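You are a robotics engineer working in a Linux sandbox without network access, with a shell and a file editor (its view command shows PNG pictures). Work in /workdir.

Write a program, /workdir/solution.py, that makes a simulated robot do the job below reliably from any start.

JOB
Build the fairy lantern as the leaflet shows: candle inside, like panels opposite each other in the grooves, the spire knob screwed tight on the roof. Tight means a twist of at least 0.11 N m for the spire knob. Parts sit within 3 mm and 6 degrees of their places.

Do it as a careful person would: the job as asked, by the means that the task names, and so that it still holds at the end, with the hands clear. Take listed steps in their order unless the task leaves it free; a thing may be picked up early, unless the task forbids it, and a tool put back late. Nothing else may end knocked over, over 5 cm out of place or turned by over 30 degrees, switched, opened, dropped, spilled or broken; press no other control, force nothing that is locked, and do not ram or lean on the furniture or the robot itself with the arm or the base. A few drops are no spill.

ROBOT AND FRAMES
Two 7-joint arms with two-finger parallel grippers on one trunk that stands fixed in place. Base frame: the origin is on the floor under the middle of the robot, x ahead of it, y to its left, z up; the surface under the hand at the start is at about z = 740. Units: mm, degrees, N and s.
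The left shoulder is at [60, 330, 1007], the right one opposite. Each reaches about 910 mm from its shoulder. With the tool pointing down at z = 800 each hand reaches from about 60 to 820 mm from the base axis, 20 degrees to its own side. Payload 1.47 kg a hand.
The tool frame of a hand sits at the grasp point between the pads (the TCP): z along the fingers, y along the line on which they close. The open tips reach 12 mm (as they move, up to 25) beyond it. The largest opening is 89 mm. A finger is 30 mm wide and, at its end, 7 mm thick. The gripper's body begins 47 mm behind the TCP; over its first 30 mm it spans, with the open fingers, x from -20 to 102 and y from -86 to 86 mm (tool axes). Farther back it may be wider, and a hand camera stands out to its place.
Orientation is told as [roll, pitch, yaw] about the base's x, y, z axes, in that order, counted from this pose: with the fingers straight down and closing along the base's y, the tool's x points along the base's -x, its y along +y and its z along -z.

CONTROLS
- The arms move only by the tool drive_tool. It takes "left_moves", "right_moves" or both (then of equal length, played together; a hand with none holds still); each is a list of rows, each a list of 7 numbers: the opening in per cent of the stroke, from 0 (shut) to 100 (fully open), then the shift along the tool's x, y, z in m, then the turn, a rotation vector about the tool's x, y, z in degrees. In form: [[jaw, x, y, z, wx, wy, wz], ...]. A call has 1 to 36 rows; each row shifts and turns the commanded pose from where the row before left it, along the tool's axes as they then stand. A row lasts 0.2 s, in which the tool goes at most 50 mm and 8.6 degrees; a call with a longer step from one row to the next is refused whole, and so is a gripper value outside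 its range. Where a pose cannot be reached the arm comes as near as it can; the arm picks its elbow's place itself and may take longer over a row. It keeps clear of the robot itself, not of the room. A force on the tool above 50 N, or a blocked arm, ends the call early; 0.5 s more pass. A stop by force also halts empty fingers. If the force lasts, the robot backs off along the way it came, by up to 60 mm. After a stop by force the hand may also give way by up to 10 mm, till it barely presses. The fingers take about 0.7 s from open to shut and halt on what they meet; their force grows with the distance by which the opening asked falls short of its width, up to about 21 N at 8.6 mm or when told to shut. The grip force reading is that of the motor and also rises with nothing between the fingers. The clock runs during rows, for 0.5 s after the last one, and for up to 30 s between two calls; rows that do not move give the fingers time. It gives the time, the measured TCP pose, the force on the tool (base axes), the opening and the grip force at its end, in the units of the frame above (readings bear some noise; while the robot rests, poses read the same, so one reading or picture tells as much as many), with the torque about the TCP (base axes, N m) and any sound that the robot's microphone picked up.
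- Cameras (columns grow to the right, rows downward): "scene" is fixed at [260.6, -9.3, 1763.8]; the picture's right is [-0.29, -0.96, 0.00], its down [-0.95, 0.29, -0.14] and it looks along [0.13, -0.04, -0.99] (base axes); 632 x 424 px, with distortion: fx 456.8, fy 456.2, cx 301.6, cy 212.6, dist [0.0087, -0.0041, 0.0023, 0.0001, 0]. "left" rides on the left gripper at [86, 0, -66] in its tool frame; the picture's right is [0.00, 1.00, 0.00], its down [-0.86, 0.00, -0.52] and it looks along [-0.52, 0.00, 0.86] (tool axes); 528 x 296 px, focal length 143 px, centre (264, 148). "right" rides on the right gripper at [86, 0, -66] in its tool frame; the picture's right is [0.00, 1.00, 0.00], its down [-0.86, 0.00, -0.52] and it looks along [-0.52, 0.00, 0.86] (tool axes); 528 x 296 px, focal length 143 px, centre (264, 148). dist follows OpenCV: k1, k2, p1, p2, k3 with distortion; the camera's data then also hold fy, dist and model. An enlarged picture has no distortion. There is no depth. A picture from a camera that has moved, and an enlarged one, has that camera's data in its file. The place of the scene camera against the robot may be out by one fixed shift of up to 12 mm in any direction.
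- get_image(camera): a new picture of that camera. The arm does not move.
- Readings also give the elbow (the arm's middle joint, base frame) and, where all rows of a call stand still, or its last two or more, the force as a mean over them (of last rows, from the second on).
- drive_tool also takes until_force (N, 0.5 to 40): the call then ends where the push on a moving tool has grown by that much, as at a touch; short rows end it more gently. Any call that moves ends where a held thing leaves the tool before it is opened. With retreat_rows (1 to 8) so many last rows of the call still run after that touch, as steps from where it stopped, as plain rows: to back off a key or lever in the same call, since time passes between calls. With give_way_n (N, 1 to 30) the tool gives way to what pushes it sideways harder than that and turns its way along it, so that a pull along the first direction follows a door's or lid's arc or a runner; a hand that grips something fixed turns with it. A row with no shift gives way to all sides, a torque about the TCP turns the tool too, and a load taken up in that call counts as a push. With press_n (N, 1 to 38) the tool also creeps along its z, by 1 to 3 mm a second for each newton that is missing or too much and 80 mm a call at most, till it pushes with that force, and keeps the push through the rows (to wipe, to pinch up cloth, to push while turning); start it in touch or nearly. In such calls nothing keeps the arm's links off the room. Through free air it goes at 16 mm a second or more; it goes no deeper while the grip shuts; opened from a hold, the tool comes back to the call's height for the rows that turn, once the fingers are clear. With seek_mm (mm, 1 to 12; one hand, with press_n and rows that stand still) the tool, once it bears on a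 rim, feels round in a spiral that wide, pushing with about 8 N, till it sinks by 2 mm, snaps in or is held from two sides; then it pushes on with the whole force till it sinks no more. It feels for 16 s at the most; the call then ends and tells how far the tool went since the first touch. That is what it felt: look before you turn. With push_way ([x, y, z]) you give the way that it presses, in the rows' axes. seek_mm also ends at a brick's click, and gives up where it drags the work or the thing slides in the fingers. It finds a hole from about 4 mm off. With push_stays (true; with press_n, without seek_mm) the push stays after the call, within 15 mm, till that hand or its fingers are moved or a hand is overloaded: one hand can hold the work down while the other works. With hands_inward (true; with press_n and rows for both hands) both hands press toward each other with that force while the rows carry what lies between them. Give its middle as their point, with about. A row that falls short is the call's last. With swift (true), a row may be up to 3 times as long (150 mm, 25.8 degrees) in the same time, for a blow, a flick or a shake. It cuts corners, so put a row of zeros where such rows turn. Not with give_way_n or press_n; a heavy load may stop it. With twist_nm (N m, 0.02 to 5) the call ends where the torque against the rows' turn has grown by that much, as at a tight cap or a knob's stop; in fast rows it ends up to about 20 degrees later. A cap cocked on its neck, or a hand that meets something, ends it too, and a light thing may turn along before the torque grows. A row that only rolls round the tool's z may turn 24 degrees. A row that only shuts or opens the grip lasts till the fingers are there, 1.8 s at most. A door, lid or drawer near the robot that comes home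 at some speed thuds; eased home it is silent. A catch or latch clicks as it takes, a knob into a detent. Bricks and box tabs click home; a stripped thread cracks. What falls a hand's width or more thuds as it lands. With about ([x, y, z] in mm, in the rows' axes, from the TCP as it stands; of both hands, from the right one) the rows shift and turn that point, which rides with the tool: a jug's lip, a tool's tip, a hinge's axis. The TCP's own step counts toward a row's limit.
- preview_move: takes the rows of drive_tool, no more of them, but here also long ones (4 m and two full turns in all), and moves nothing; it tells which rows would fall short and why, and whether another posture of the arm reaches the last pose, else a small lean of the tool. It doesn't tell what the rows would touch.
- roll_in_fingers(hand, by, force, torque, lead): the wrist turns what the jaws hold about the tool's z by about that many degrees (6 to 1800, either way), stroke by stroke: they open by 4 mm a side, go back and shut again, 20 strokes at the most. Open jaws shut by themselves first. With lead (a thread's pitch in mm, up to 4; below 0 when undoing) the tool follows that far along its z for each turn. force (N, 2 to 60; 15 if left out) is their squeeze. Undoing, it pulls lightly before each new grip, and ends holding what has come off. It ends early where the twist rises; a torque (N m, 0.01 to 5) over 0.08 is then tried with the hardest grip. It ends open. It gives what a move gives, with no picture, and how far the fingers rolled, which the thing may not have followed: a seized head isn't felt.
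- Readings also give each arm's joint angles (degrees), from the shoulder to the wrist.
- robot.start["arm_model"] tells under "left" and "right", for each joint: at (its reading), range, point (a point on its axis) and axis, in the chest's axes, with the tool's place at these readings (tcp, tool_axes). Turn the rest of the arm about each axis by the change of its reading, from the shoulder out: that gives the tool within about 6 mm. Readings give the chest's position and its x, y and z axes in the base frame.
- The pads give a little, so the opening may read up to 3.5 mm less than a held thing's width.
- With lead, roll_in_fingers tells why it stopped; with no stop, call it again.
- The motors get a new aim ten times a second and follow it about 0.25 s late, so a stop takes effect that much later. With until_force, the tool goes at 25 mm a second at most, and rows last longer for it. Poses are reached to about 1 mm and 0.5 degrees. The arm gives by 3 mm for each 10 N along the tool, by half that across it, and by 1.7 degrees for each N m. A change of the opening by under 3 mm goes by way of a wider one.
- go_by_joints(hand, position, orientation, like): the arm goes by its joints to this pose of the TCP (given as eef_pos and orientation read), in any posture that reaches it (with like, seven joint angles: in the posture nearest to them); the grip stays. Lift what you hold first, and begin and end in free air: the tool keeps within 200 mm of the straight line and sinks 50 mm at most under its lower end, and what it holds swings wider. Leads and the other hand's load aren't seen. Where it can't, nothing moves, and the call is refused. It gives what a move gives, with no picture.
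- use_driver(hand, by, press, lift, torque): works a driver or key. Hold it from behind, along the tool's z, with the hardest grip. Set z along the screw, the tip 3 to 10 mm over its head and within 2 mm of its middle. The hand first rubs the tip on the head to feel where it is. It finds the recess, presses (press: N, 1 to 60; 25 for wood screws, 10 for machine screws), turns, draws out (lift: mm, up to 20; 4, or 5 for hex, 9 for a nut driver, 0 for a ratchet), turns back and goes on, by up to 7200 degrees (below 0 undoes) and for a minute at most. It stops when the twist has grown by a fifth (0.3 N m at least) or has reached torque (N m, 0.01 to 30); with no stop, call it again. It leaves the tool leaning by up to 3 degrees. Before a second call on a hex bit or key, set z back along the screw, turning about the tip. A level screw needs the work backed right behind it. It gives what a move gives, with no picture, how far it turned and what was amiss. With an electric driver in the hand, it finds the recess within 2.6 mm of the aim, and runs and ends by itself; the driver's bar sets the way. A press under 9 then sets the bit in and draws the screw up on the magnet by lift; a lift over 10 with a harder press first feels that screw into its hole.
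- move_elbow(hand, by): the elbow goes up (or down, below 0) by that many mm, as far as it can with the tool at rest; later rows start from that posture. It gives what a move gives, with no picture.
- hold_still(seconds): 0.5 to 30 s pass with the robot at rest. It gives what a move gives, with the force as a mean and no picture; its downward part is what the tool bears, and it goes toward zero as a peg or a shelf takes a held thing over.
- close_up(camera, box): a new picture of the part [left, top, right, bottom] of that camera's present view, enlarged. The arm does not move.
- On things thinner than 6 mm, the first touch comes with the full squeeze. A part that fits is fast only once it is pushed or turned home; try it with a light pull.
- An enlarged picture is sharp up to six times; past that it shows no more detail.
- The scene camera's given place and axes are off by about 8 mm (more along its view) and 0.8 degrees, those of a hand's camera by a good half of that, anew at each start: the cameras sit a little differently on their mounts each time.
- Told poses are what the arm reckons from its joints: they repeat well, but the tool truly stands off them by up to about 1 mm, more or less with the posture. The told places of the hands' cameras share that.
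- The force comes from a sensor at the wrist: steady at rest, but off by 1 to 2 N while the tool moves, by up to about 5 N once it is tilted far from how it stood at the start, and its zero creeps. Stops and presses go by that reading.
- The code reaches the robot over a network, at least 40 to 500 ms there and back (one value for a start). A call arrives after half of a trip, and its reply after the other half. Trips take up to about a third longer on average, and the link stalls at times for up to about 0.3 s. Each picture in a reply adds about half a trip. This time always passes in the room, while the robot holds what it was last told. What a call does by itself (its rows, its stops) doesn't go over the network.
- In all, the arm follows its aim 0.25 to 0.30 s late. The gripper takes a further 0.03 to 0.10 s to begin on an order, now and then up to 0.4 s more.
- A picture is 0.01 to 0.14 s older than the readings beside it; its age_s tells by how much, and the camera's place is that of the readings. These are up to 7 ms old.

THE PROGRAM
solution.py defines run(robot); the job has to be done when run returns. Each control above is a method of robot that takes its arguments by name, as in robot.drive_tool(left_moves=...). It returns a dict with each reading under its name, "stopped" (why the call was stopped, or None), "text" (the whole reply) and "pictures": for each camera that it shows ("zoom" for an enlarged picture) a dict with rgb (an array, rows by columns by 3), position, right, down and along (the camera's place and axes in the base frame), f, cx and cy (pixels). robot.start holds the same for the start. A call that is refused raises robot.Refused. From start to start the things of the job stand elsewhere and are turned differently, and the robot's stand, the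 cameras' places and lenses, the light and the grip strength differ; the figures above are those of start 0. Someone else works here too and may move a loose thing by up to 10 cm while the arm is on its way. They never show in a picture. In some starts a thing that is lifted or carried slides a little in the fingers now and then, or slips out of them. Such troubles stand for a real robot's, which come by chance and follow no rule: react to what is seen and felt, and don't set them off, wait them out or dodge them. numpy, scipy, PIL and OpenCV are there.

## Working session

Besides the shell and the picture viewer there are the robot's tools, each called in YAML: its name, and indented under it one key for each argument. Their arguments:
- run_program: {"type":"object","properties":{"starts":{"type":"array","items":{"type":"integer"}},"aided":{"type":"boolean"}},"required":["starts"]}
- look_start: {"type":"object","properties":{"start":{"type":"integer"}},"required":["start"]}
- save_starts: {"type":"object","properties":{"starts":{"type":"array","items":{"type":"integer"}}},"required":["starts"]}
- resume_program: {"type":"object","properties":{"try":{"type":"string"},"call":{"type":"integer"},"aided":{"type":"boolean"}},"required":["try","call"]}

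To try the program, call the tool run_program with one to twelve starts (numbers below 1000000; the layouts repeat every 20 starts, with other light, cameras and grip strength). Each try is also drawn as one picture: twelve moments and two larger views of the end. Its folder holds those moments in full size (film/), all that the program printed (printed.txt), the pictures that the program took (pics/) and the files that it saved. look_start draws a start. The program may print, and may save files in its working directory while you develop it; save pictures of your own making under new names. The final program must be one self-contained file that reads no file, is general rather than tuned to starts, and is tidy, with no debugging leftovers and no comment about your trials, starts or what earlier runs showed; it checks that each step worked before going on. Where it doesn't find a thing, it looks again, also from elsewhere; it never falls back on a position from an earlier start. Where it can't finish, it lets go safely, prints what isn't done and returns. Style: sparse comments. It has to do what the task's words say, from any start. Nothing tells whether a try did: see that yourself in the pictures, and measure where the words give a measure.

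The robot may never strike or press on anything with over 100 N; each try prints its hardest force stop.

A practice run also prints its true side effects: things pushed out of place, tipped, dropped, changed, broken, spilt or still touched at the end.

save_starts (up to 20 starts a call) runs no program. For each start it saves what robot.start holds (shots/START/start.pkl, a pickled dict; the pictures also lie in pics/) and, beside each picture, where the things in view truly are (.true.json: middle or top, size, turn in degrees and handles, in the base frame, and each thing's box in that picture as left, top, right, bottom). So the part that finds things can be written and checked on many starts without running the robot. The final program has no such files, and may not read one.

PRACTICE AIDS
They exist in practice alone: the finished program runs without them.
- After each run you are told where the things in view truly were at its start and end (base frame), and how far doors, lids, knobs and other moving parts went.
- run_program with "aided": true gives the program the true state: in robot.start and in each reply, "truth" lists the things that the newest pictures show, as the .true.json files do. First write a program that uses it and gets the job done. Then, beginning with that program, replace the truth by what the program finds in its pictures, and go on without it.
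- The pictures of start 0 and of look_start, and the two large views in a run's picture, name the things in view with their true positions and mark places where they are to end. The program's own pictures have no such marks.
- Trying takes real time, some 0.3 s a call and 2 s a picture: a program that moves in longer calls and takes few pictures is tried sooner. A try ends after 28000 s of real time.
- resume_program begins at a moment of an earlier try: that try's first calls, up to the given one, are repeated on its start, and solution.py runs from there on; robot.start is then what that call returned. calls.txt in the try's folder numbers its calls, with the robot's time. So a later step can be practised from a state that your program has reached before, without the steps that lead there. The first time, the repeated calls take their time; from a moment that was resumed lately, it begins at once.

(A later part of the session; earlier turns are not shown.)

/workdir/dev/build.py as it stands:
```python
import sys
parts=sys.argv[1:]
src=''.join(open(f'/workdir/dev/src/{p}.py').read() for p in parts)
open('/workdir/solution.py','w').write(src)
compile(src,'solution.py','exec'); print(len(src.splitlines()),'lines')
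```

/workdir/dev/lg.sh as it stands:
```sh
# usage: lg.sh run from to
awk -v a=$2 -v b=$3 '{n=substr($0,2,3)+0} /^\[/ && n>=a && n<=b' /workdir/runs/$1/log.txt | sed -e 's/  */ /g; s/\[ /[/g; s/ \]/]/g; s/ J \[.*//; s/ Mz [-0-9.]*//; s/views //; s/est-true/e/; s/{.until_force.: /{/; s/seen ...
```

```bash
cd /workdir; sh dev/lg.sh 040_start708 0 130 170 | grep -v " fit " | grep -v twist
```

```text
[8 855] find_again [549.1 -3 760.6] lean 117.3 yaw 136.1 | e [-0.9 0 -0.4] tilt 118 yaw -90.0 cpu 11.9
[14 893] drive 5 {4} right tcp [565.2 -50 779.2] yaw 15 tip [33.9 9.3] w 0.0 F [-0.3 0.5 0.8]
[15 896] drive 12 {4} right tcp [549.9 7 778.9] yaw 15 tip [33.9 9.4] w 0.0 F [-0.8 -1.1 2]
[16 898] TROUBLE in fetch : a spire knob lay where no hand could take it
[26 918] find_again [530.9 28.8 759.6] lean 114.7 yaw -7.6 | e [0.9 -0.2 -0.4] tilt 117 yaw 178.0 cpu 17.1
[32 956] drive 5 {4} STOPPED left tcp [547.4 68.3 801] yaw -180 tip [-0.2 19] w 0.0 F [0.3 0.6 1]
[34 961] drive 22 {4} left tcp [547.8 -41.6 802] yaw -180 tip [-0 19.9] w 0.0 F [0.7 0.5 0]
[35 963] TROUBLE in fetch : a spire knob lay where no hand could take it
[36 964] MISSED [555.5 113.2 991.3] yaw -105 left tcp [570 -40.7 919.3] yaw 180 tip [-0.1 19.9] w 88.6 F [0.8 0.5 -0.1]
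[37 965] MISSED [570 -40.7 1041.9] yaw 180 left tcp [568.7 -39.9 923.4] yaw 180 tip [-0.1 20] w 88.6 F [0.7 0.3 0.1]
[48 980] find_again [530.4 29 760.3] lean 115.4 yaw -30.7 | e [0.4 -0 0.3] tilt 117 yaw 178.0 cpu 16.5
[51 1014] drive 5 {4} STOPPED left tcp [541.6 -7.2 787.7] yaw -180 tip [-0 19.6] w 0.0 F [0.3 0.2 0.8]
[53 1020] drive 22 {4} left tcp [540.9 103.6 788.2] yaw -180 tip [-0.1 20] w 0.0 F [1 -0.7 0.6]
[54 1022] TROUBLE in fetch : a spire knob lay where no hand could take it
[66 1039] find_again [532.6 119.4 764.7] lean 87.7 yaw -20.6 | e [-0.4 -0.6 -0.3] tilt 90 yaw 159.0 cpu 13.7
[66 1039] plan spire knob cost 297.8 left at [532.6 119.4 764.7] pitch -110 w 27 relay -> [0 0 180] 
[74 1066] plan spire knob cost 295.9 left at [532.7 119.6 764.7] pitch -110 w 27 relay -> [0 0 180] 
[79 1077] seize left tcp [534.5 124.2 782.7] yaw -111 tip [-18.8 7.3] w 25.9 F [1.4 0.4 -0.3]
[83 1094] drive 8 {4} STOPPED left tcp [304.2 -91.2 784.7] yaw -45 tip [-27 -27.1] w 25.9 F [1.1 0.9 0]
[85 1097] plan spire knob cost 168.5 left at [311.4 -98.4 769.1] pitch 50 w 27 relay -> [0 0 180] cpu 7.7
[91 1118] plan spire knob cost 278.0 right at [319.3 -105.8 760.9] pitch 90 w 27 relay -> [0 0 180] cpu 4.7
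[99 1139] seize right tcp [328.4 -111.2 780] yaw 136 tip [18.5 19.1] w 26.3 F [2 0.9 5]
[102 1148] drive 8 {4} STOPPED right tcp [296.7 -84.2 780.1] yaw 135 tip [-50.3 -50.1] w 25.9 F [0.3 0.4 0.2]
[104 1151] plan spire knob cost 34.0 right at [310.9 -98.5 772.4] pitch 0 w 27 -> [0 0 180] 
[110 1164] plan spire knob cost 26.5 right at [308.1 -94.5 771] pitch 0 w 27 -> [0 0 180] 
[115 1174] seize right tcp [307.9 -94.4 778.1] yaw 180 tip [-0.1 -0.1] w 26.6 F [0 0.2 0.9]
[118 1183] track_load slid 0.1 [445.6 35.7 972] lean 0.1 yaw -166.5 | e [0.6 0.7 1] tilt 0 yaw 43.0 
[120 1186] drive 6 {6.0} STOPPED right tcp [445.9 36.7 963.9] yaw 14 tip [-0.1 -0] w 26.6 F [0.2 0.4 0.5]
[120 1186] put dz 6.7 right tcp [445.9 36.7 963.9] yaw 14 tip [-0.1 -0] w 26.6 F [0.2 0.4 0.5]
```

```bash
cd /workdir && ls dev dev/src && wc -l dev/src/* && cat dev/mk.sh && cat dev/src/f_job*
```

```text
dev:
aim.py
bad.txt
bias.py
build.py
cal1.py
cal2.py
cont.txt
drop.txt
ed.py
lat.py
leans.py
lg.sh
lib0.py
mk.sh
mont.py
mounts.py
off.py
off2.py
rect.py
rev.py
slips.py
src
src_v14
src_v19
src_v21
src_v30
src_v37
stock.py
summ.py

dev/src:
a_head.py
b_shapes.py
c_vision.py
d_arm.py
e_bench.py
f_job.py
z_cont.py
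z_data.py
z_debug.py
z_drop.py
z_place.py
z_resume.py
  122 dev/src/a_head.py
  144 dev/src/b_shapes.py
  233 dev/src/c_vision.py
  157 dev/src/d_arm.py
  400 dev/src/e_bench.py
  532 dev/src/f_job.py
    8 dev/src/z_cont.py
   61 dev/src/z_data.py
  107 dev/src/z_debug.py
   22 dev/src/z_drop.py
   34 dev/src/z_place.py
   26 dev/src/z_resume.py
 1846 total
cd /workdir; python3 dev/build.py a_head b_shapes c_vision d_arm e_bench f_job $@


# ---------------------------------------------------------------- the job

# The places on the base, in the leaflet's order.
STEPS = {
    CANDLE: [pose(Z * (BASE.height - RECESS_DEPTH))],
    POST: [pose((*q * POST_PITCH / 2, BASE.height - TENON)) for q in QUADRANTS],
    MOON: [pose((side * POST_PITCH / 2, 0, BASE.height)) for side in (1, -1)],
    STAR: [pose((0, side * POST_PITCH / 2, BASE.height), rot(Z * 90)) for side in (1, -1)],
    ROOF: [pose(Z * POST.height)],
    KNOB: [pose(Z * (POST.height + ROOF_TOP))],
}

# A part is gripped at `height` on its axis, `depth` beyond the TCP, and built in with the hand pitched by up to
# `pitch`. It meets its place `entry` mm above it. As it may have slid, a second try counts within `slack`.
# Where it sticks, the aim is nudged by `play` along its x and y.
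Handling = collections.namedtuple("Handling", "height depth width pitch entry slack play")
HANDLING = {
    CANDLE: Handling(22, 14, 37, 80, RECESS_DEPTH, 10, (2.0, 2.0)),
    POST: Handling(88, 10, 18, 30, TENON, 3.5, (2.2, 2.2)),
    MOON: Handling(84, 10, 3.2, 30, 110, 20, (1.2, 1.5)),
    STAR: Handling(84, 10, 3.2, 30, 110, 20, (1.2, 1.5)),
    ROOF: Handling(50, 16, 30, 30, TENON, 6, (1.8, 1.8)),
    KNOB: Handling(7.5, 19, 27, 0, 8, 12, (1.5, 1.5)),
}
NUDGES = np.array([(0, 0), (0, 0), (1, 0), (-1, 0), (0, 1), (0, -1)])
# A panel sways across its plane on the way down, so that an edge that rides on a rib drops into the groove.
SWAY = ((92, 0), (82, 2.5), (62, -2.5), (50, 0))
STANDOFF, RELAY = pose(-Z * 70), 60
THREAD, LEAD, STROKE_TURN = 6.0, 1.0, 300
TIGHT, TIGHT_ENOUGH = 0.22, 0.13

# A plan that is not direct first gets a better grip on the part.
Plan = collections.namedtuple("Plan", "cost arm part grip grasp place direct")


class Grip:
    """A way to take a part, with the tool's poses in the part's frame.

    The fingers go `extra` mm deeper unless they meet what the part lies on, and close to `jaw`.
    `relay` is the least cost of getting a better grip from this one.
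    """

    def __init__(self, kind, grasp, cost, width, direct, extra=0.0, jaw=0.0):
        self.grasps = [turn @ grasp for turn in turns(kind)]
        self.cost, self.width, self.direct, self.extra, self.jaw = cost, width, direct, extra, jaw
        self.opening = width + (12 if extra else 20)
        if kind.symmetry:
            self.relay = RELAY * (1 if second_grasps(kind, grasp, width) else 3) if extra else NEVER
        else:
            self.relay = RELAY + 2 * lean(standing(kind, grasp))


def grasp_of(kind, pitch=0):
    """The usual grasp; the finger tips stay above what the part is to stand on."""
    handling, R = HANDLING[kind], tool_axes(90 if kind.symmetry else 0, pitch)
    sin, cos = abs(R[2, 0]), abs(R[2, 2])
    hang = 18 * sin + (tip_reach(handling.width) - handling.depth) * cos + 1.5
    return pose(Z * max(handling.height, hang + RECESS_DEPTH * (kind is CANDLE)) - handling.depth * R[:, 2], R)


def standing(kind, grasp):
    """The attitude nearest to upright in which a part so grasped gets down to the board before the hand does."""
    pitch, hand = np.degrees(np.arctan2(grasp[2, 0], -grasp[2, 2])), carry(grasp, HAND.corners)
    attitudes = (tool_axes(0, share * pitch) @ grasp[:3, :3].T for share in np.linspace(1, 0, 101))
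    return next(R for R in attitudes if (hand @ R[2]).min() > (kind.corners @ R[2]).min() + 1.5)


def leaves_room(kind, first, width, second):
    """Whether a hand that holds a part, open by `width`, leaves room for the other to grasp it too."""
    pairs = itertools.product((fingers(round(width)), HAND), (fingers(round(HANDLING[kind].width + 20)), HAND))
    return 60 < angle_between(first[:3, 2], second[:3, 2]) < 140 and all(
        gap(one, first, other, second) > 4 for one, other in pairs)


def second_grasps(kind, first, width):
    return [grasp for grasp in (turn @ grasp_of(kind) for turn in turns(kind)) if leaves_room(kind, first, width, grasp)]


@functools.lru_cache(None)
def grips(kind):
    """Easiest first. A fallen post or panel is taken from the side, a panel also gently by its edges."""
    width, across = HANDLING[kind].width, kind.corners[:, 1].max()
    pitches = [0] + [sign * pitch for pitch in (15, 30, 50, 70, 80, 90, 110, 125) for sign in (1, -1)]
    ways = [Grip(kind, grasp_of(kind, pitch), abs(pitch) / 3, width, abs(pitch) <= HANDLING[kind].pitch)
            for pitch in pitches]
    for height, pitch, sign in itertools.product((12, 28, 48, 68, 88), (65, 90, 115, 135), (1, -1)):
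        cost = 20 + (28 + abs(height - 28) + abs(pitch - 90)) / 3
        if kind in RACK_DEPTH:
            R, depth = tool_axes(90, sign * pitch), tip_reach(width) + max(0, across - 10)
            ways.append(Grip(kind, pose(Z * height - depth * R[:, 2], R), cost, width, False, extra=12))
        if kind in PANELS:
            R, depth = tool_axes(0, sign * pitch), tip_reach(2 * across)
            ways.append(Grip(kind, pose(Z * height - depth * R[:, 2], R), cost + 15, 2 * across, False, extra=10,
                             jaw=2 * across - 5))
    return sorted((way for way in ways if way.direct or way.relay < NEVER), key=lambda way: way.cost)


def squared(part):
    """A part's pose; that of a round one is turned so that its y axis is level."""
    if part.kind.symmetry:
        return part.pose
    axis = part.pose[:3, 2] if lean(part.pose) > 8 else Z
    return pose(part.middle - axis * part.kind.middle[2], rot_between(Z, axis) @ rot(Z * heading(axis)))


def misplacement(kind, T, place):
    """How far a pose is from a place, in mm at its middle and in degrees."""
    between = inv(place) @ T
    yaw = wrap(heading(between[:3, 0]), kind.symmetry) if kind.symmetry else 0.0
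    return norm(carry(between, kind.middle) - kind.middle), np.hypot(lean(between), yaw)


class Job(Bench):

    def __init__(self, robot):
        super().__init__(robot)
        self.current, self.failures, self.tried_spots = None, collections.Counter(), []

    def vacant(self, kind):
        return [place for place in STEPS[kind] if not any(part.place is place for part in self.parts)]

    def undone(self):
        return [kind for kind in STEPS if self.vacant(kind)]

    def loose(self, kind):
        """The parts of a kind that are not built in; those that are in the way on the base come first."""
        parts = [part for part in self.parts if part.kind is kind and part.place is None]
        return [part for part in parts if norm(part.middle[:2] - self.base.pose[:2, 3]) < 75] or parts

    # ------------------------------------------------------------ planning

    def approach_cost(self, arm, T, opening, part):
        """What it costs to come to a pose over all that stands about, and then along the fingers."""
        top = max(other.corners[:, 2].max() for other in self.parts)
        margin = arm.linkage.posture(at_height(T @ STANDOFF, top + 50))[1]
        return 0.3 * (self.cost(arm, T @ STANDOFF, opening, part) + NEVER * (margin < 0))

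    def pick_cost(self, arm, part, grip, T):
        cost = self.cost(arm, shifted(T, Z * 2), grip.opening, part) + 40 * abs(T[2, 1]) * (not grip.extra)
        return cost + (cost < NEVER and self.approach_cost(arm, T, grip.opening, part))

    def put_cost(self, arm, part, T):
        handling = HANDLING[part.kind]
        cost = self.cost(arm, T, handling.width + 20, part)
        return cost + (cost < NEVER and sum(0.3 * self.cost(arm, other, handling.width + 20, part)
                                           for other in (shifted(T, Z * (handling.entry + 14)), T @ STANDOFF)))

    def relay_cost(self, arm, part, grip):
        """What a better grip costs: a round part is stood up on the board, any other is handed over."""
        grasp = grip.grasps[0]
        costs = [0] if part.kind.symmetry else (self.put_cost(arm, part, T @ grasp) for T in self.free_spots(part, grasp))
        return grip.relay + min(costs, default=NEVER) + self.failures[part]

    def plan(self, parts, places):
        """The easiest way to fill the hardest of the places."""
        kind, best = parts[0].kind, [Plan(NEVER, *[None] * 6)] * len(places)
        for grip, arm in itertools.product(grips(kind), self.arms):
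            if all(plan.cost < grip.cost + 3 for plan in best):
                break
            picks = [(self.pick_cost(arm, part, grip, squared(part) @ grasp) + self.failures[arm, part]
                      + 2 * self.failures[arm, part, grip], part, grasp) for part in parts for grasp in grip.grasps]
            cost, part, grasp = min(picks, key=lambda pick: pick[0])
            cost += grip.cost + arm.parked
            for k, place in enumerate(places):
                direct = relay = NEVER
                if cost < best[k].cost and grip.direct and not (kind is POST and lean(part.pose) > 10):
                    direct = cost + min(self.put_cost(arm, part, self.base.pose @ place @ other) for other in grip.grasps)
                if cost + grip.relay < min(direct, best[k].cost):
                    relay = cost + self.relay_cost(arm, part, grip)
                if min(direct, relay) < best[k].cost:
                    best[k] = Plan(min(direct, relay), arm, part, grip, grasp, place, direct <= relay)
        return max(best, key=lambda plan: plan.cost)

    def crowding(self, part, way):
        """What speaks against pushing a part by that much: little room, the table's edge, or that it was tried."""
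        obstacles = self.others(part) + [fixture for fixture in self.fixtures if fixture is not self.board]
        drop = Z * min(0, self.board_z - part.corners[:, 2].min())
        *room, final = (min(gap(part.kind, shifted(part.pose, by), *obstacle) for obstacle in obstacles)
                        for by in (0.3 * way, 0.6 * way, way + drop))
        (x, y, _), edges = part.middle + way, carry(self.board[1], self.board[0].corners)[:, 0]
        outside = max(0, min(edges.min() + 20, part.middle[0]) - x, x - edges.max() + 30)
        tried = sum(np.exp(-norm(spot[:2] - (x, y)) / 30) for spot in self.tried_spots)
        return 15 * np.exp(-np.array(room) / 4).sum() + 100 * np.exp(-final / 25) + 2 * outside + 100 * tried

    def pushes(self, part):
        """Ways to push a part with shut fingers, the hand upright or leaning."""
        ways = [rot(Z * bearing) @ X * far for bearing in range(0, 360, 15) for far in (50, 100)]
        ranked = sorted(((self.crowding(part, way) + norm(way) / 5, way) for way in ways), key=lambda entry: entry[0])
        body, floor = carry(part.pose, part.kind.rough.middle), part.corners[:, 2].min()
        tilts = [np.zeros(3)] + [axis * tilt for axis in (X, -X, Y, -Y) for tilt in (20, 35)]
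        for (crowding, way), arm, side, tilt in itertools.product(ranked[:24], self.arms, (90, -90), tilts):
            start = body - unit(way) * (((body - part.corners) @ unit(way)).max() + 18)
            R = tool_axes(heading(way) + side) @ rot(tilt)
            T = at_height(pose(start - R[:, 2] * tip_reach(0), R), floor + 3 - (fingers(0).corners @ R[2]).min())
            cost = crowding + norm(tilt) / 3 + self.cost(arm, T, 0)
            if cost < NEVER:
                cost += self.approach_cost(arm, T, 0, part)
                cost += max(self.cost(arm, shifted(T, way * share), 0, part) for share in (0.5, 1))
            yield cost, arm, T, way

    # ------------------------------------------------------------ picking

    def push_clear(self, part):
        cost, arm, T, way = min(self.pushes(part), key=lambda push: push[0])
        if cost < NEVER:
            self.tried_spots += [part.middle, part.middle + way]
            arm.jaw = 0
            self.travel(arm, T @ STANDOFF)
            arm.move(T @ pose(-Z * 25))
            if arm.feel(T, force=4) or part.kind in PANELS and arm.feel(shifted(T, -Z * 6), force=4):
                arm.move(shifted(arm.aim, Z))
            arm.feel(shifted(arm.aim, way + unit(way) * 10), force=4)
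            arm.move(arm.aim @ STANDOFF, step=15)

    def choose(self, parts, places):
        """Makes the best plan the current one. A part that no hand can take is pushed into the open."""
        plan, part = self.plan(parts, places), parts[0]
        self.current = plan if plan.arm else None
        if plan.arm:
            return plan
        self.failures.clear()
        if part.kind.symmetry == 0 or lean(part.pose) > 20:
            self.push_clear(part)
        raise Lost(part, "lay where no hand could take it")

    def fetch(self, kind):
        """Takes hold of a loose part and leaves the plan for it in `current`."""
        if not self.loose(kind):
            self.take_stock(self.survey())
        if not self.loose(kind):
            raise Trouble(f"a {kind.name} is nowhere to be seen")
        plan = self.choose(self.loose(kind), self.vacant(kind))
        views = self.examine(plan.arm, plan.part)
        plan = self.choose([plan.part], [plan.place])
        arm, part = plan.arm, plan.part
        part.pose, arm.jaw = squared(part), plan.grip.opening
        self.travel(arm, part.pose @ plan.grasp @ STANDOFF)
        fit = Fit(kind, part.pose, views + [arm.look(part.corners)], [2] * 6, spread=1.5,
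                  **self.setting(kind, part, part.pose))
        if fit.scores[-1] < max(0.15, 0.4 * fit.score):
            raise Lost(part, "is not where it was")
        part.pose = part.origin = fit.pose
        self.seize(arm, part, fit.pose, plan.grip, plan.grasp)
        if not self.on_stud(part):
            arm.move(shifted(arm.aim, 30 * (part.pose[:3, 2] if lean(part.pose) < 8 else Z)), step=8)
            self.check_grip(arm)

    def seize(self, arm, part, T, grip, grasp):
        """Closes in on a part that has the pose T, and grips it."""
        goal = T @ grasp
        arm.move(goal @ pose(-Z * 60))
        if arm.feel(goal @ pose(Z * grip.extra), force=4 if grip.extra else 6):
            if (inv(goal) @ arm.aim)[2, 3] < (-2 if grip.extra else -6):
                arm.move(arm.aim @ STANDOFF, step=15)
                raise Lost(part, "was in the fingers' way")
            arm.move(arm.aim @ pose(Z * (tip_reach(grip.opening) - tip_reach(grip.width))))
        arm.grip(grip.jaw)
        if not grip.width - 3 < arm.opening < grip.width + 2:
            self.let_go(arm)
            raise Lost(part, "was not gripped well")
        error = inv(arm.tool) @ goal
        arm.load, arm.width = part, arm.opening
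        arm.hold = pose(error[:3, 3] * (1, 0, 1), rot(rotvec(error) * Y)) @ inv(grasp)

    def let_go(self, arm):
        self.others()
        arm.load = None
        arm.grip(min(STROKE, arm.opening + 20))
        arm.move(arm.aim @ STANDOFF, step=15)

    def meetings(self, giver, taker, grip):
        """Ways to hold a part above the base with both hands leaning alike, each to its own side."""
        part, given = giver.load, inv(giver.hold)
        for grasp, yaw, roll in itertools.product(second_grasps(part.kind, given, giver.width), (0, -30, 30), (90, -90)):
            down, side = unit(grasp[:3, 2] + given[:3, 2]), unit(grasp[:3, 2] - given[:3, 2])
            R = rot(Z * (yaw + 90 - 90 * giver.outward)) @ DOWN @ np.array([np.cross(side, down), side, down])
            T = pose(carry(self.base.pose, Z * 215) - R @ part.kind.middle, R)
            aside = T @ grasp @ pose(-Z * 120, rot(Z * roll))
            cost = self.cost(giver, T @ given, giver.width) - 20 * aside[2, 0] + sum(
                self.cost(taker, S, grip.opening, part) for S in (aside, T @ grasp))
            if cost < NEVER / 2:
                yield cost, T, grasp, aside

    def hand_over(self, giver):
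        """Has the other hand take the part in the usual way; returns whether there was a way."""
        part, taker, grip = giver.load, self.partner(giver), grips(giver.load.kind)[0]
        meeting = min(self.meetings(giver, taker, grip), key=lambda meeting: meeting[0], default=None)
        if not meeting:
            return False
        _, T, grasp, aside = meeting
        self.travel(giver, T @ inv(giver.hold))
        taker.jaw = grip.opening
        self.cross(taker, aside)
        views = [taker.look(part.corners)]
        taker.move(T @ grasp @ STANDOFF, step=15, rest=2)
        views.append(taker.look(part.corners))
        hand = [(shape, giver.tool) for shape in (fingers(round(giver.width)), HAND)]
        guesses = [giver.tool @ giver.hold @ pose(Z * along) for along in (0, -10, 10, -20, 20)]
        fit = best_fit(part.kind, guesses, views, [5, 5, 5, 8, 8, 8], others=hand)
        self.check_grip(giver)
        if fit.score < GLIMPSED:
            return False
        giver.hold = inv(giver.tool) @ fit.pose
        if not leaves_room(part.kind, inv(giver.hold), giver.width, grasp):
            raise Trouble("the hands would be in each other's way")
        self.seize(taker, part, fit.pose, grip, grasp)
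        self.let_go(giver)
        giver.move(giver.aim @ STANDOFF)
        self.current = self.current._replace(arm=taker, grip=grip, direct=True)
        return True

    # ------------------------------------------------------------ putting

    def track_base(self, views):
        guess, freedom = at_height(self.base.pose, self.board_z), [3, 3, 0.5, 0.01, 0.01, 3]
        options = self.setting(BASE, self.base, guess)
        fit = Fit(BASE, guess, views, freedom, spread=1.5, **options)
        if fit.score < 0.55:
            fit = max(fit, best_fit(BASE, [guess], views, freedom, **options), key=lambda fit: fit.score)
        if fit.score < 0.4:
            raise Lost(self.base, "is not where it was")
        self.base.pose = fit.pose

    def track_load(self, arm, view, pushed):
        """Sees whether the part has slid down in the fingers, or given way in them when it was pushed."""
        part = arm.load
        options = dict(frame=arm.tool @ pose(Z * HANDLING[part.kind].depth), others=self.others(part), spread=1.2)
        fits = [Fit(part.kind, shifted(part.pose, -Z * drop), [view],
                    [0.3, 0.3, 1.0 if drop or pushed else 0.4, 0.2, 3 if pushed else 0.4, 0.3], **options)
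                for drop in sorted(range(-6 * pushed, 19, 3), key=abs)]
        scores = np.array([fit.score for fit in fits])
        least_slide = np.argmax(scores >= scores.max() - 0.18 * np.ptp(scores))
        arm.hold = inv(arm.tool) @ fits[least_slide].pose

    def put(self, arm, place):
        """Lowers the held part into its place and keeps hold of it."""
        part, handling = arm.load, HANDLING[arm.load.kind]
        if part.kind is KNOB:
            yaw = self.stroke_start(arm) - yaw_and_tip(self.base.pose @ place @ inv(arm.hold))[0]
            turned = place @ pose(R=rot(Z * yaw))
        else:
            turned = min((place @ turn for turn in turns(part.kind)),
                         key=lambda T: self.put_cost(arm, part, self.base.pose @ T @ inv(arm.hold)))

        def goal(height, nudge=(0, 0)):
            return shifted(self.base.pose @ turned @ pose((*nudge, 0)) @ inv(arm.hold), Z * height)

        def short():
            self.check_grip(arm)
            return arm.tool[2, 3] - goal(0)[2, 3]

        hover = handling.entry + 14
        self.travel(arm, goal(hover))
        for attempt, nudge in enumerate(NUDGES * handling.play):
            self.others()
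            view = arm.look(np.vstack([part.corners, self.base.corners]))
            self.track_load(arm, view, pushed=attempt > 0)
            self.track_base([view])
            arm.move(goal(hover - 6, nudge), step=15, rest=1)
            sway = [goal(height, nudge + (aside, 0)) for height, aside in SWAY if part.kind in PANELS]
            arm.feel(goal(-12, nudge), via=sway)
            if part.kind in (CANDLE, POST, ROOF) and 2.5 < short() < 24:
                arm.press()
            if short() < (handling.slack if attempt or part.kind is KNOB else 2.5):
                return
            arm.move(at_height(arm.aim, goal(hover)[2, 3]), step=10, rest=3)
        raise Trouble(f"a {part.kind.name} does not go into its place")

    def fit_in_place(self, part, place, views, freedom=(0.7, 0.7, 0.4, 1, 1, 1)):
        return best_fit(part.kind, [self.base.pose @ place], views, freedom, others=self.others(part),
                        sunk=max(0.0, BASE.height - place[2, 3]))

    def inspect(self, arm, part, place):
        """Counts a part as built in only once it is seen in its place; returns the views."""
        part.place, part.pose = None, self.base.pose @ place
        views = self.look_round(arm, part, np.vstack([part.corners, self.base.corners]))
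        self.track_base(views)
        there, free = self.fit_in_place(part, place, views), self.fit_in_place(part, place, views, (3, 3, 5, 4, 4, 4))
        fit = there if there.score > free.score - 0.08 else free
        if fit.score < FOUND:
            raise Lost(part, "is not in its place")
        part.pose = fit.pose
        distance, angle = misplacement(part.kind, fit.pose, self.base.pose @ place)
        if distance > 2.8 or angle > 5.5:
            raise Askew(f"a {part.kind.name} sits {distance:.1f} mm and {angle:.1f} degrees off")
        part.place = place
        return views

    def review(self, arm, views, latest):
        """Inspects again each built part that should show in the views and does not."""
        for part, place in [(part, part.place) for part in self.parts if part.place is not None]:
            fit = self.fit_in_place(part, place, views)
            if fit.seen > 100 and fit.score < 0.38:
                try:
                    self.inspect(arm, part, place)
                except Askew:
                    if part.kind is POST and latest.kind in PANELS:  # the panel wedges it and has to come out
                        part.place, latest.place = place, None
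                    raise

    def free_spots(self, part, grasp):
        """Poses for a part on the board round the base: standing if it is round, or as it lay."""
        attitude = part.origin[:3, :3] if part.kind.symmetry else standing(part.kind, grasp)
        obstacles = self.others(part) + [fixture for fixture in self.fixtures if fixture is not self.board]
        for bearing, radius in itertools.product(range(0, 360, 45), (130, 190)):
            spot = carry(self.base.pose, rot(Z * bearing) @ X * radius)
            patch = prism([(part.kind.radius, part.kind.radius, self.board_z - 5)], spot)
            if self.board[0].distance(carry(inv(self.board[1]), patch)).max() < 0:
                for R in (rot(Z * yaw) @ attitude for yaw in range(0, 360, 45)):
                    T = pose(spot - R @ part.kind.middle * (1, 1, 0) - Z * (part.kind.corners @ R[2]).min(), R)
                    if all(gap(part.kind, T, *obstacle) > 25 for obstacle in obstacles):
                        yield T

    def set_down(self, arm, spots):
        part = arm.load
        spot = min(spots, default=part.origin, key=lambda T: self.put_cost(arm, part, T @ inv(arm.hold)))
        goal = spot @ inv(arm.hold)
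        self.travel(arm, shifted(goal, Z * 30))
        arm.feel(shifted(goal, -Z * 6), force=4)
        self.let_go(arm)

    # ------------------------------------------------------------ screwing

    def on_stud(self, part):
        return part.kind is KNOB and misplacement(KNOB, part.pose, self.base.pose @ STEPS[KNOB][0])[0] < THREAD + 3

    def stroke_start(self, arm):
        return arm.linkage.bearing(self.base.pose) + STROKE_TURN / 2 + 180 * arm.outward

    def twist(self, arm):
        arm.drive([arm.row()] * 3)
        return arm.moment[2]

    def stroke(self, arm, at):
        """Turns the knob through the poses at(degrees), slowly where it resists; returns whether it got tight."""
        zero, turned, twists = self.twist(arm), 0, [0.0]
        while turned < STROKE_TURN:
            if len(twists) > 3 and max(twists[-3:]) < 0.04 or turned == 0:
                if not arm.move(*map(at, np.linspace(turned, STROKE_TURN, 14)[1:]), twist_nm=0.06):
                    return False
                turned, twists = (yaw_and_tip(at(0))[0] - yaw_and_tip(arm.tool)[0] + 20) % 360 - 20, [0.0]
            self.check_grip(arm)
            turned += 4
            arm.move(at(turned))
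            twists.append(self.twist(arm) - zero)
            if twists[-1] > TIGHT or sum(twist > TIGHT_ENOUGH for twist in twists) > 8:  # a weak grip slips round
                arm.move(at(turned - 4))
                return True
        return False

    def screw(self, arm):
        """Turns the knob down, stroke by stroke, until it is tight."""
        knob, grasp, start = arm.load, inv(arm.hold), self.stroke_start(arm)
        *axis, seat = (self.base.pose @ STEPS[KNOB][0])[:3, 3]
        height = (arm.aim @ arm.hold)[2, 3]

        def at(turn):
            T = pose((*axis, max(height - LEAD * turn / 360, seat - 0.5))) @ grasp
            return twisted(T, np.r_[0, 0, 0, Z * (start - turn - yaw_and_tip(T)[0])], np.r_[axis, 0])

        for done in range(1, 13):
            if arm.off(at(0)) > 10:
                arm.grip(HANDLING[KNOB].width + 14)
                arm.move(at(0), rest=1)
                arm.grip(0)
            if self.stroke(arm, at):
                return self.let_go(arm)
            self.check_grip(arm)
            height, grasp = seat + THREAD - done * LEAD * STROKE_TURN / 360, grasp_of(KNOB)
        self.let_go(arm)
        raise Lost(knob, "does not get tight")

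    # ------------------------------------------------------------ the whole

    def step(self, kind):
        if not any(arm.load for arm in self.arms):
            self.fetch(kind)
        _, arm, part, _, _, place, direct = self.current
        if not direct and not (kind.symmetry and self.hand_over(arm)):
            self.failures[part] += RELAY
            return self.set_down(arm, self.free_spots(part, inv(arm.hold)))
        arm = self.current.arm
        if not self.on_stud(part):
            self.put(arm, place)
        if kind is KNOB:
            self.screw(arm)
        else:
            self.let_go(arm)
        self.review(arm, self.inspect(arm, part, place), part)

    def build(self):
        self.explore()
        tries, lost = collections.Counter(), None
        while undone := self.undone():
            kind = undone[0]
            tries[kind] += 1
            if tries[kind] > len(STEPS[kind]) + 14:
                raise Trouble(f"a {kind.name} cannot be built in")
            try:
                if lost and not any(arm.load is lost for arm in self.arms):
                    self.find_again(lost, [self.base.pose @ place for place in STEPS.get(lost.kind, ())])
                lost = None
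                self.step(kind)
            except Trouble as trouble:
                print(f"Trying again: {trouble}.")
                lost = trouble.part if isinstance(trouble, Lost) else lost
                if self.current:
                    _, arm, part, grip, *_ = self.current
                    for key in (arm, part), (arm, part, grip):
                        self.failures[key] = 4 * self.failures[key] + 2

    def finish(self):
        for arm in self.arms:
            with contextlib.suppress(Trouble):
                if arm.load:
                    self.set_down(arm, [arm.load.origin])
            with contextlib.suppress(Trouble):
                if not arm.parked:
                    self.park(arm)


def run(robot):
    job = Job(robot)
    try:
        job.build()
        print("The lantern is built.")
    except (Trouble, robot.Refused) as trouble:
        undone = ", ".join(kind.name for kind in job.undone())
        print(f"Stopped, as {trouble}. Not done: {undone}.")
    job.finish()
```

```bash
cd /workdir && cat dev/src/a_head.py dev/src/b_shapes.py dev/src/d_arm.py
```

```text
"""Builds the fairy lantern: candle, posts, moon panels, star panels, roof, spire knob.

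Poses are 4x4 matrices in the base frame (mm). A part's own frame has its origin at the
middle of its foot and z up its height.
"""
import collections
import contextlib
import functools
import itertools

import cv2
import numpy as np
from scipy.ndimage import maximum_filter1d
from scipy.spatial import ConvexHull
from scipy.spatial.transform import Rotation

TABLE_Z, BOARD_THICKNESS = 740.0, 11.0
X, Y, Z = np.eye(3)
DOWN = np.diag([-1.0, 1.0, -1.0])


class Trouble(Exception):
    """A step cannot go on as planned."""


class OutOfReach(Trouble):
    """An arm does not get to a pose."""


class Askew(Trouble):
    """A part is at its place, but does not sit well."""


class Lost(Trouble):
    """A part has to be looked for again."""

    def __init__(self, part, why):
        super().__init__(f"a {part.kind.name} {why}")
        self.part = part


# ---------------------------------------------------------------- geometry

def norm(v):
    return np.linalg.norm(v, axis=-1)


def dot(a, b):
    return np.sum(a * b, axis=-1)


def unit(v):
    v = np.asarray(v, float)
    return v / np.maximum(norm(v), 1e-9)[..., None]


def wrap(angle, period=360.0):
    return (angle + period / 2) % period - period / 2


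def rot(degrees):
    return cv2.Rodrigues(np.radians(np.asarray(degrees, float)))[0]


def rotvec(R):
    return Rotation.from_matrix(R[:3, :3]).as_rotvec(degrees=True)


def rot_between(a, b):
    return rot(unit(np.cross(a, b)) * angle_between(a, b))


def angle_between(a, b):
    return np.degrees(np.arctan2(norm(np.cross(a, b)), np.dot(a, b)))


def heading(v):
    return np.degrees(np.arctan2(v[1], v[0]))


def pose(p=(0, 0, 0), R=np.eye(3)):
    T = np.eye(4)
    T[:3, :3], T[:3, 3] = R, p
    return T


def inv(T):
    return np.linalg.inv(T)


def carry(T, points):
    return np.asarray(points, float) @ T[:3, :3].T + T[:3, 3]


def shifted(T, by):
    return pose(T[:3, 3] + by, T[:3, :3])


def at_height(T, z):
    return shifted(T, Z * (z - T[2, 3]))


def twisted(T, twist, about):
    """T shifted by twist[:3] and turned by twist[3:] (degrees) about a point."""
    R = rot(twist[3:])
    return pose(about + twist[:3] - R @ about, R) @ T


def lean(T):
    return angle_between(T[:3, 2], Z)


def tool_axes(yaw, pitch=0.0):
    """Fingers down; a positive pitch tips the hand so that its camera rises."""
    return rot(Z * yaw) @ rot(Y * pitch) @ DOWN


def yaw_and_tip(R):
    tip = rot_between(-Z, R[:3, 2])
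    return heading(-tip.T @ R[:3, 0]), rotvec(tip)


# ---------------------------------------------------------------- shapes

def prism(profile, middle=(0, 0)):
    """Corners of a convex solid with rectangular sections (half x, half y, z)."""
    return np.array([(middle[0] + i * a, middle[1] + j * b, z)
                     for a, b, z in profile for i in (-1, 1) for j in (-1, 1)], float)


def square(profile, middle=(0, 0)):
    return prism([(a, a, z) for a, z in profile], middle)


def lathe(profile, sides=32):
    turn = np.arange(sides) * 2 * np.pi / sides
    return np.array([(r * np.cos(t), r * np.sin(t), z) for r, z in profile for t in turn])


class Shape:
    """A union of convex solids, with sample points along its edges.

    Marks are the corners of dark holes in upward faces, given anticlockwise.
    """

    def __init__(self, solids, spacing=2.5, marks=()):
        self.corners = np.vstack(solids)
        self.middle = (self.corners.min(0) + self.corners.max(0)) / 2
        self.radius = norm(self.corners - self.middle).max()
        planes, edges = [], []
        for corners in solids:
            hull = ConvexHull(corners)
            planes.append(np.unique(hull.equations.round(5) + 0.0, axis=0))
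            normals = hull.equations[:, :3]
            for i, others in enumerate(hull.neighbors):
                for k, j in enumerate(others):
                    if i < j and normals[i] @ normals[j] < 0.9995:
                        a, b = corners[np.delete(hull.simplices[i], k)]
                        edges.append((a, b, normals[i], normals[j], np.zeros(3)))
        for ring in marks:
            for a, b in zip(ring, np.roll(ring, -1, 0)):
                edges.append((a, b, Z, Z, unit(np.cross(Z, b - a))))
        self.planes = np.vstack(planes)
        self.first_plane = np.cumsum([0] + [len(p) for p in planes[:-1]])
        rows = []
        for a, b, n1, n2, hole in edges:
            count = max(1, round(norm(b - a) / spacing))
            along = (np.arange(count)[:, None] + 0.5) / count
            shared = np.r_[unit(b - a), n1, n2, hole, norm(b - a) / count]
            rows.append(np.c_[a + (b - a) * along, np.tile(shared, (count, 1))])
        rows = np.vstack(rows)
        self.point, self.tangent, self.face1, self.face2, self.hole = np.split(rows[:, :15], 5, 1)
        self.length = rows[:, 15]
        self.is_mark = self.hole.any(1)
        self.is_crease = self.is_mark | (dot(self.face1, self.face2) < 0.85)
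        self.outward = np.where(self.is_mark[:, None], self.hole, self.face1 + self.face2)

    def edges_from(self, eye):
        """For each sample: the sight line, the way across the edge, and how many of its faces show."""
        sight = unit(self.point - eye)
        across = unit(np.cross(self.tangent, sight))
        across *= np.sign(dot(across, self.outward))[..., None]
        return sight, across, (dot(sight, self.face1) < 0) * 1 + (dot(sight, self.face2) < 0)

    def blocks(self, eye, points):
        """Whether the shape lies on the lines from the eye to the points (own frame)."""
        blocked = norm(np.cross(unit(points - eye), self.middle - eye)) < self.radius
        if blocked.any():
            start = self.planes[:, :3] @ eye + self.planes[:, 3]
            slope = (points[blocked] - eye) @ self.planes[:, :3].T + 1e-12
            t = -start / slope
            enter = np.maximum.reduceat(np.where(slope < 0, t, 0.0), self.first_plane, 1)
            leave = np.minimum.reduceat(np.where(slope > 0, t, 1.0), self.first_plane, 1)
            blocked[blocked] = (np.maximum(enter, 0) < np.minimum(leave, 1)).any(1)
        return blocked

    def distance(self, points):
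        """A lower bound of the points' distance from the shape, below 0 inside."""
        side = points @ self.planes[:, :3].T + self.planes[:, 3]
        return np.maximum.reduceat(side, self.first_plane, 1).min(1)


class Kind(Shape):
    """A kind of part.

    Symmetry is the turn about z that leaves it the same, 0 if it is round. The rough solid and the
    main colours are what a search looks for. Cut-outs are points (y, z) that tell which way up it is.
    """

    def __init__(self, name, symmetry, solids, rough, main_colours, other_colours=(), cutouts=(), **options):
        super().__init__(solids, **options)
        self.name, self.symmetry, self.height = name, symmetry, self.corners[:, 2].max()
        self.main_colours, self.colours = main_colours, main_colours + other_colours
        self.rough = Shape([rough], spacing=self.radius / 3)
        self.cutouts = np.array([(0, side * y, z) for y, z in cutouts for side in (-1, 1)])
        self.flip = pose(Z * self.height, rot(X * 180))


QUADRANTS = np.array([(1, 1), (-1, 1), (-1, -1), (1, -1)])
POST_PITCH, TENON, RECESS_DEPTH, ROOF_TOP = 85.0, 10.0, 6.0, 60.0

BASE = Kind("base", 90, [square([(65, 0), (65, 2), (63, 6)]), square([(59, 6), (59, 20)])],
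            square([(59, 6), (59, 20)]), ("green",), ("brown", "tile"),
            marks=[np.c_[q * POST_PITCH / 2 + QUADRANTS * 5.45, [20] * 4] for q in QUADRANTS])
POST = Kind("post", 90,
            [square([(3.4, 0), (5, 1.6), (5, 118.4), (3.4, 120)])]
            + [square([(2.4, 10), (3.4, 11), (3.4, 109), (2.4, 110)], q * 5.65) for q in QUADRANTS],
            square([(9, 10), (9, 115)]), ("green",), spacing=2.0)
MOON, STAR = (Kind(name, 180, [prism([(1.6, 34.3, 0), (1.6, 37.3, 3), (1.6, 37.3, 99)])],
                   prism([(1.5, 37, 12), (1.5, 37, 99)]), (colour,), ("glare",) * (colour == "amber"), cutouts,
                   spacing=1.5)
              for name, colour, cutouts in (("moon panel", "purple", ((3, 36), (8, 37), (14, 41))),
                                            ("star panel", "amber", ((0, 65), (9, 37), (14, 56)))))
PANELS = MOON, STAR
CANDLE = Kind("candle", 0,
              [lathe([(16.7, 0), (18.5, 1.8), (18.5, 35), (16.7, 37)]),
               lathe([(2.2, 37), (4, 41.7), (2.8, 47.8), (0.5, 53)], 16)],
              lathe([(18.5, 0), (18.5, 37)], 8), ("cream", "glare"), ("amber",), spacing=1.5)
KNOB = Kind("spire knob", 0,
            [lathe([(11.9, 0), (13.6, 1.7), (13.6, 13.6), (4.4, 18.4)]),
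             lathe([(3.1, 18.4), (6.4, 24.6), (0.7, 38)], 16)],
            lathe([(13.5, 0), (13.5, 14), (3, 30)], 8), ("amber",), ("glare",), spacing=1.2)
ROOF = Kind("roof", 90,
            [square([(61, 0), (61, 14)]), square([(58, 14), (15, 40)]), square([(15, 40), (15, 59.4), (14.4, 60)]),
             lathe([(3, 60), (3, 67), (2.2, 68)], 12)],
            square([(58, 14), (15, 40)]), ("tile",), ("green", "amber"))


def tip_reach(opening):
    """How far the finger tips stand beyond the TCP; they swing on 55 mm links."""
    return np.sqrt(55.0 ** 2 - (opening / 2 - 8.9) ** 2) - 30.0


@functools.lru_cache(None)
def fingers(opening):
    """Both fingers in the tool frame, for a whole number of mm."""
    tip, half = tip_reach(opening), opening / 2
    sections = ((15, 8, tip, 8, tip - 46), (10, 15, tip - 10, 15, tip - 46), (16, 22, tip - 36, 45, -75))
    return Shape([np.array([(i * a, side * (half + j * thick), z) for thick, z in ((t0, z0), (t1, z1))
                            for i in (-1, 1) for j in (0, 1)])
                  for a, t0, z0, t1, z1 in sections for side in (-1, 1)], spacing=8)


HAND = Shape([prism([(22, 50, -47), (32, 52, -81)]), lathe([(57, -81), (57, -260)], 16),
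              prism([(25, 24, -47), (25, 24, -110)], (85, 0))], spacing=15)
COLUMN = Shape([lathe([(64, 0), (64, 340)], 16)], spacing=30)
# ---------------------------------------------------------------- arms

STROKE, STRAIGHT_ELBOW = 88.8, 23.0
ROOM = np.array([1, 1.5, 1, 1.5, 1, 1.5, 1])
MOUNT = pose((86, 0, -66), rot(-Y * 31.13) @ rot(Z * 90))


class Linkage:
    """One arm's kinematics, for choosing postures."""

    def __init__(self, model, chest):
        self.at = np.array(model["at"], float)
        self.points = np.array(model["point"], float) + chest
        self.axes = unit(model["axis"])
        self.limits = np.array(model["range"], float)
        self.limits[3, 0] = STRAIGHT_ELBOW
        self.tool = pose(np.array(model["tcp"]) + chest, np.array(model["tool_axes"]).T)
        self.sense = np.sign(self.axes[0, 2])

    def bearing(self, T):
        return heading(T[:3, 3] - self.points[0])

    def forward(self, joints):
        T, points, axes = np.eye(4), [], []
        for point, axis, angle in zip(self.points, self.axes, joints - self.at):
            points.append(carry(T, point))
            axes.append(T[:3, :3] @ axis)
            R = rot(axis * angle)
            T = T @ pose(point - R @ point, R)
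        return T @ self.tool, np.array(points), np.array(axes)

    def posture(self, T):
        """Elbow-up joint angles for a tool pose, and their least margin to the limits."""
        bearing, yaw = self.bearing(T), yaw_and_tip(T)[0]
        joints = np.array([self.sense * bearing, 5, 0, 120, 0, 55, wrap(self.sense * (bearing - yaw) + 180)])
        ease = np.array([1, 1, 0.3, 1, 0.7, 1, 1])
        for _ in range(60):
            now, points, axes = self.forward(joints)
            error = np.r_[T[:3, 3] - now[:3, 3], 300 * np.radians(rotvec(T[:3, :3] @ now[:3, :3].T))]
            if norm(error) < 0.5:
                joints[6] = wrap(joints[6])
                return joints, (np.minimum(joints - self.limits[:, 0], self.limits[:, 1] - joints) * ROOM).min()
            J = np.r_[np.cross(axes, now[:3, 3] - points).T, 300 * axes.T] * ease
            step = np.degrees(ease * (J.T @ np.linalg.solve(J @ J.T + 400 * np.eye(6), error)))
            joints = joints + step * min(1, 20 / np.abs(step).max())
        return joints, -180.0


class Arm:
    """`aim` is the commanded pose of the tool, `hold` the pose of its load in the tool's frame."""

    def __init__(self, robot, side):
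        self.robot, self.side = robot, side
        self.linkage = Linkage(robot.start["arm_model"][side], np.array(robot.start["chest position"]))
        self.mount = MOUNT.copy()
        self.balance = np.ones(3)
        self.read(robot.start)
        self.aim, self.jaw = self.tool, STROKE
        self.load, self.hold, self.width, self.parked = None, None, 0.0, False
        self.outward = np.sign(self.linkage.points[0, 1])

    def read(self, reply):
        if self.side + "_eef_pos" in reply:
            def get(name):
                return np.array(reply[f"{self.side}_{name}"], float)
            turn = Rotation.from_euler("xyz", get("orientation"), degrees=True).as_matrix()
            self.tool = pose(get("eef_pos"), turn @ DOWN)
            self.force, self.moment = get("wrist_force"), get("moment")
            self.opening, self.joints, self.elbow = float(get("opening")), get("joint angles"), get("elbow")
        return reply

    def row(self, step=np.eye(4)):
        return [float(v) for v in (min(100, 100 * self.jaw / STROKE), *step[:3, 3] / 1000, *rotvec(step))]

    def drive(self, rows, **options):
        """Plays the rows; returns why they were stopped, or None."""
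        for first in range(0, len(rows), 36):
            moves = {self.side + "_moves": rows[first:first + 36]}
            stopped = self.read(self.robot.drive_tool(**moves, **options))["stopped"]
            if stopped:
                self.aim = self.tool
                return stopped
        return None

    def line(self, start, goal, joints, step):
        """Poses along a straight line, turning the way round that the last joint allows."""
        (yaw0, tip0), (yaw1, tip1) = yaw_and_tip(start), yaw_and_tip(goal)
        shift, turn = goal[:3, 3] - start[:3, 3], wrap(yaw1 - yaw0)
        if abs(turn) > 15 or norm(shift[:2]) > 40:
            end = self.linkage.posture(goal)[0]
            swing = wrap(self.linkage.bearing(goal) - self.linkage.bearing(start))
            allowed = swing - self.linkage.sense * (end[6] - joints[6])
            turn, joints = allowed + wrap(turn - allowed), end
        count = int(np.ceil(max(norm(shift) / step, (abs(turn) + norm(tip1 - tip0)) / 8, 1e-3)))
        return [pose(start[:3, 3] + s * shift, rot(tip0 + s * (tip1 - tip0)) @ tool_axes(yaw0 + s * turn))
                for s in np.arange(1, count + 1) / count], joints

    def move(self, *goals, step=40.0, rest=0, **options):
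        path, joints = [self.aim], self.joints
        for goal in goals:
            more, joints = self.line(path[-1], goal, joints, step)
            path += more
        self.aim = path[-1]
        rows = [self.row(inv(a) @ b) for a, b in zip(path, path[1:])]
        stopped = self.drive(rows + [self.row()] * rest, **options)
        if self.off(self.aim) > (1.0 if rest else 12):
            self.aim = self.tool
        return stopped

    def off(self, goal):
        """How far the tool is from a pose, a degree counting as 1.5 mm."""
        return max(norm(self.tool[:3, 3] - goal[:3, 3]), 1.5 * norm(rotvec(inv(goal) @ self.tool)))

    def feel(self, goal, force=6.0, via=()):
        """Goes toward a pose until the tool touches something; returns whether it did."""
        start, way = self.aim, unit(goal[:3, 3] - self.aim[:3, 3])
        touched = self.move(*via, shifted(start, goal[:3, 3] - start[:3, 3]), step=5, until_force=force)
        if touched:
            self.aim = shifted(start, way * (way @ (self.tool[:3, 3] - start[:3, 3])))
        return bool(touched)

    def press(self):
        """Presses down lightly and gives way sideways, so that a chamfer can lead the load in."""
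        self.drive([self.row()] * 14, press_n=8, give_way_n=1.5, push_way=(-self.aim[2, :3]).tolist())
        self.aim = self.tool

    def swing(self, goal):
        """Goes by joints into the elbow-up posture."""
        angles = Rotation.from_matrix(goal[:3, :3] @ DOWN).as_euler("xyz", degrees=True)
        self.read(self.robot.go_by_joints(hand=self.side, position=goal[:3, 3].tolist(), orientation=angles.tolist(),
                                          like=self.linkage.posture(goal)[0].tolist()))
        self.aim = goal if self.off(goal) < 4 else self.tool

    def grip(self, opening):
        self.jaw = opening
        self.drive([self.row()] * 2)

    def aiming_at(self, point, distance, yaw, pitch=0.0):
        """The tool pose that puts the point in the middle of the picture."""
        R = tool_axes(yaw, pitch)
        return pose(point - R @ carry(self.mount, Z * distance), R)

    def look(self, points, margin=12.0):
        """A picture, enlarged to hold the points with that margin (mm) round them."""
        whole = self.robot.start["pictures"][self.side]
        size = np.array(whole["rgb"].shape[1::-1], float)
        seen = carry(inv(self.tool @ self.mount), points)
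        depth = np.maximum(seen[:, 2:], 20)
        pixels = seen[:, :2] / depth * whole["f"] + (whole["cx"], whole["cy"])
        low = np.clip(pixels - margin * whole["f"] / depth, 0, size).min(0)
        high = np.clip(pixels + margin * whole["f"] / depth, 0, size).max(0)
        half = size / 2 * np.clip(((high - low) / size).max(), 1 / 6, 0.98)
        middle = np.clip((low + high) / 2, half, size - half)
        box = np.r_[middle - half, middle + half].round().astype(int).tolist()
        return View(self, self.read(self.robot.close_up(camera=self.side, box=box))["pictures"]["zoom"])
```

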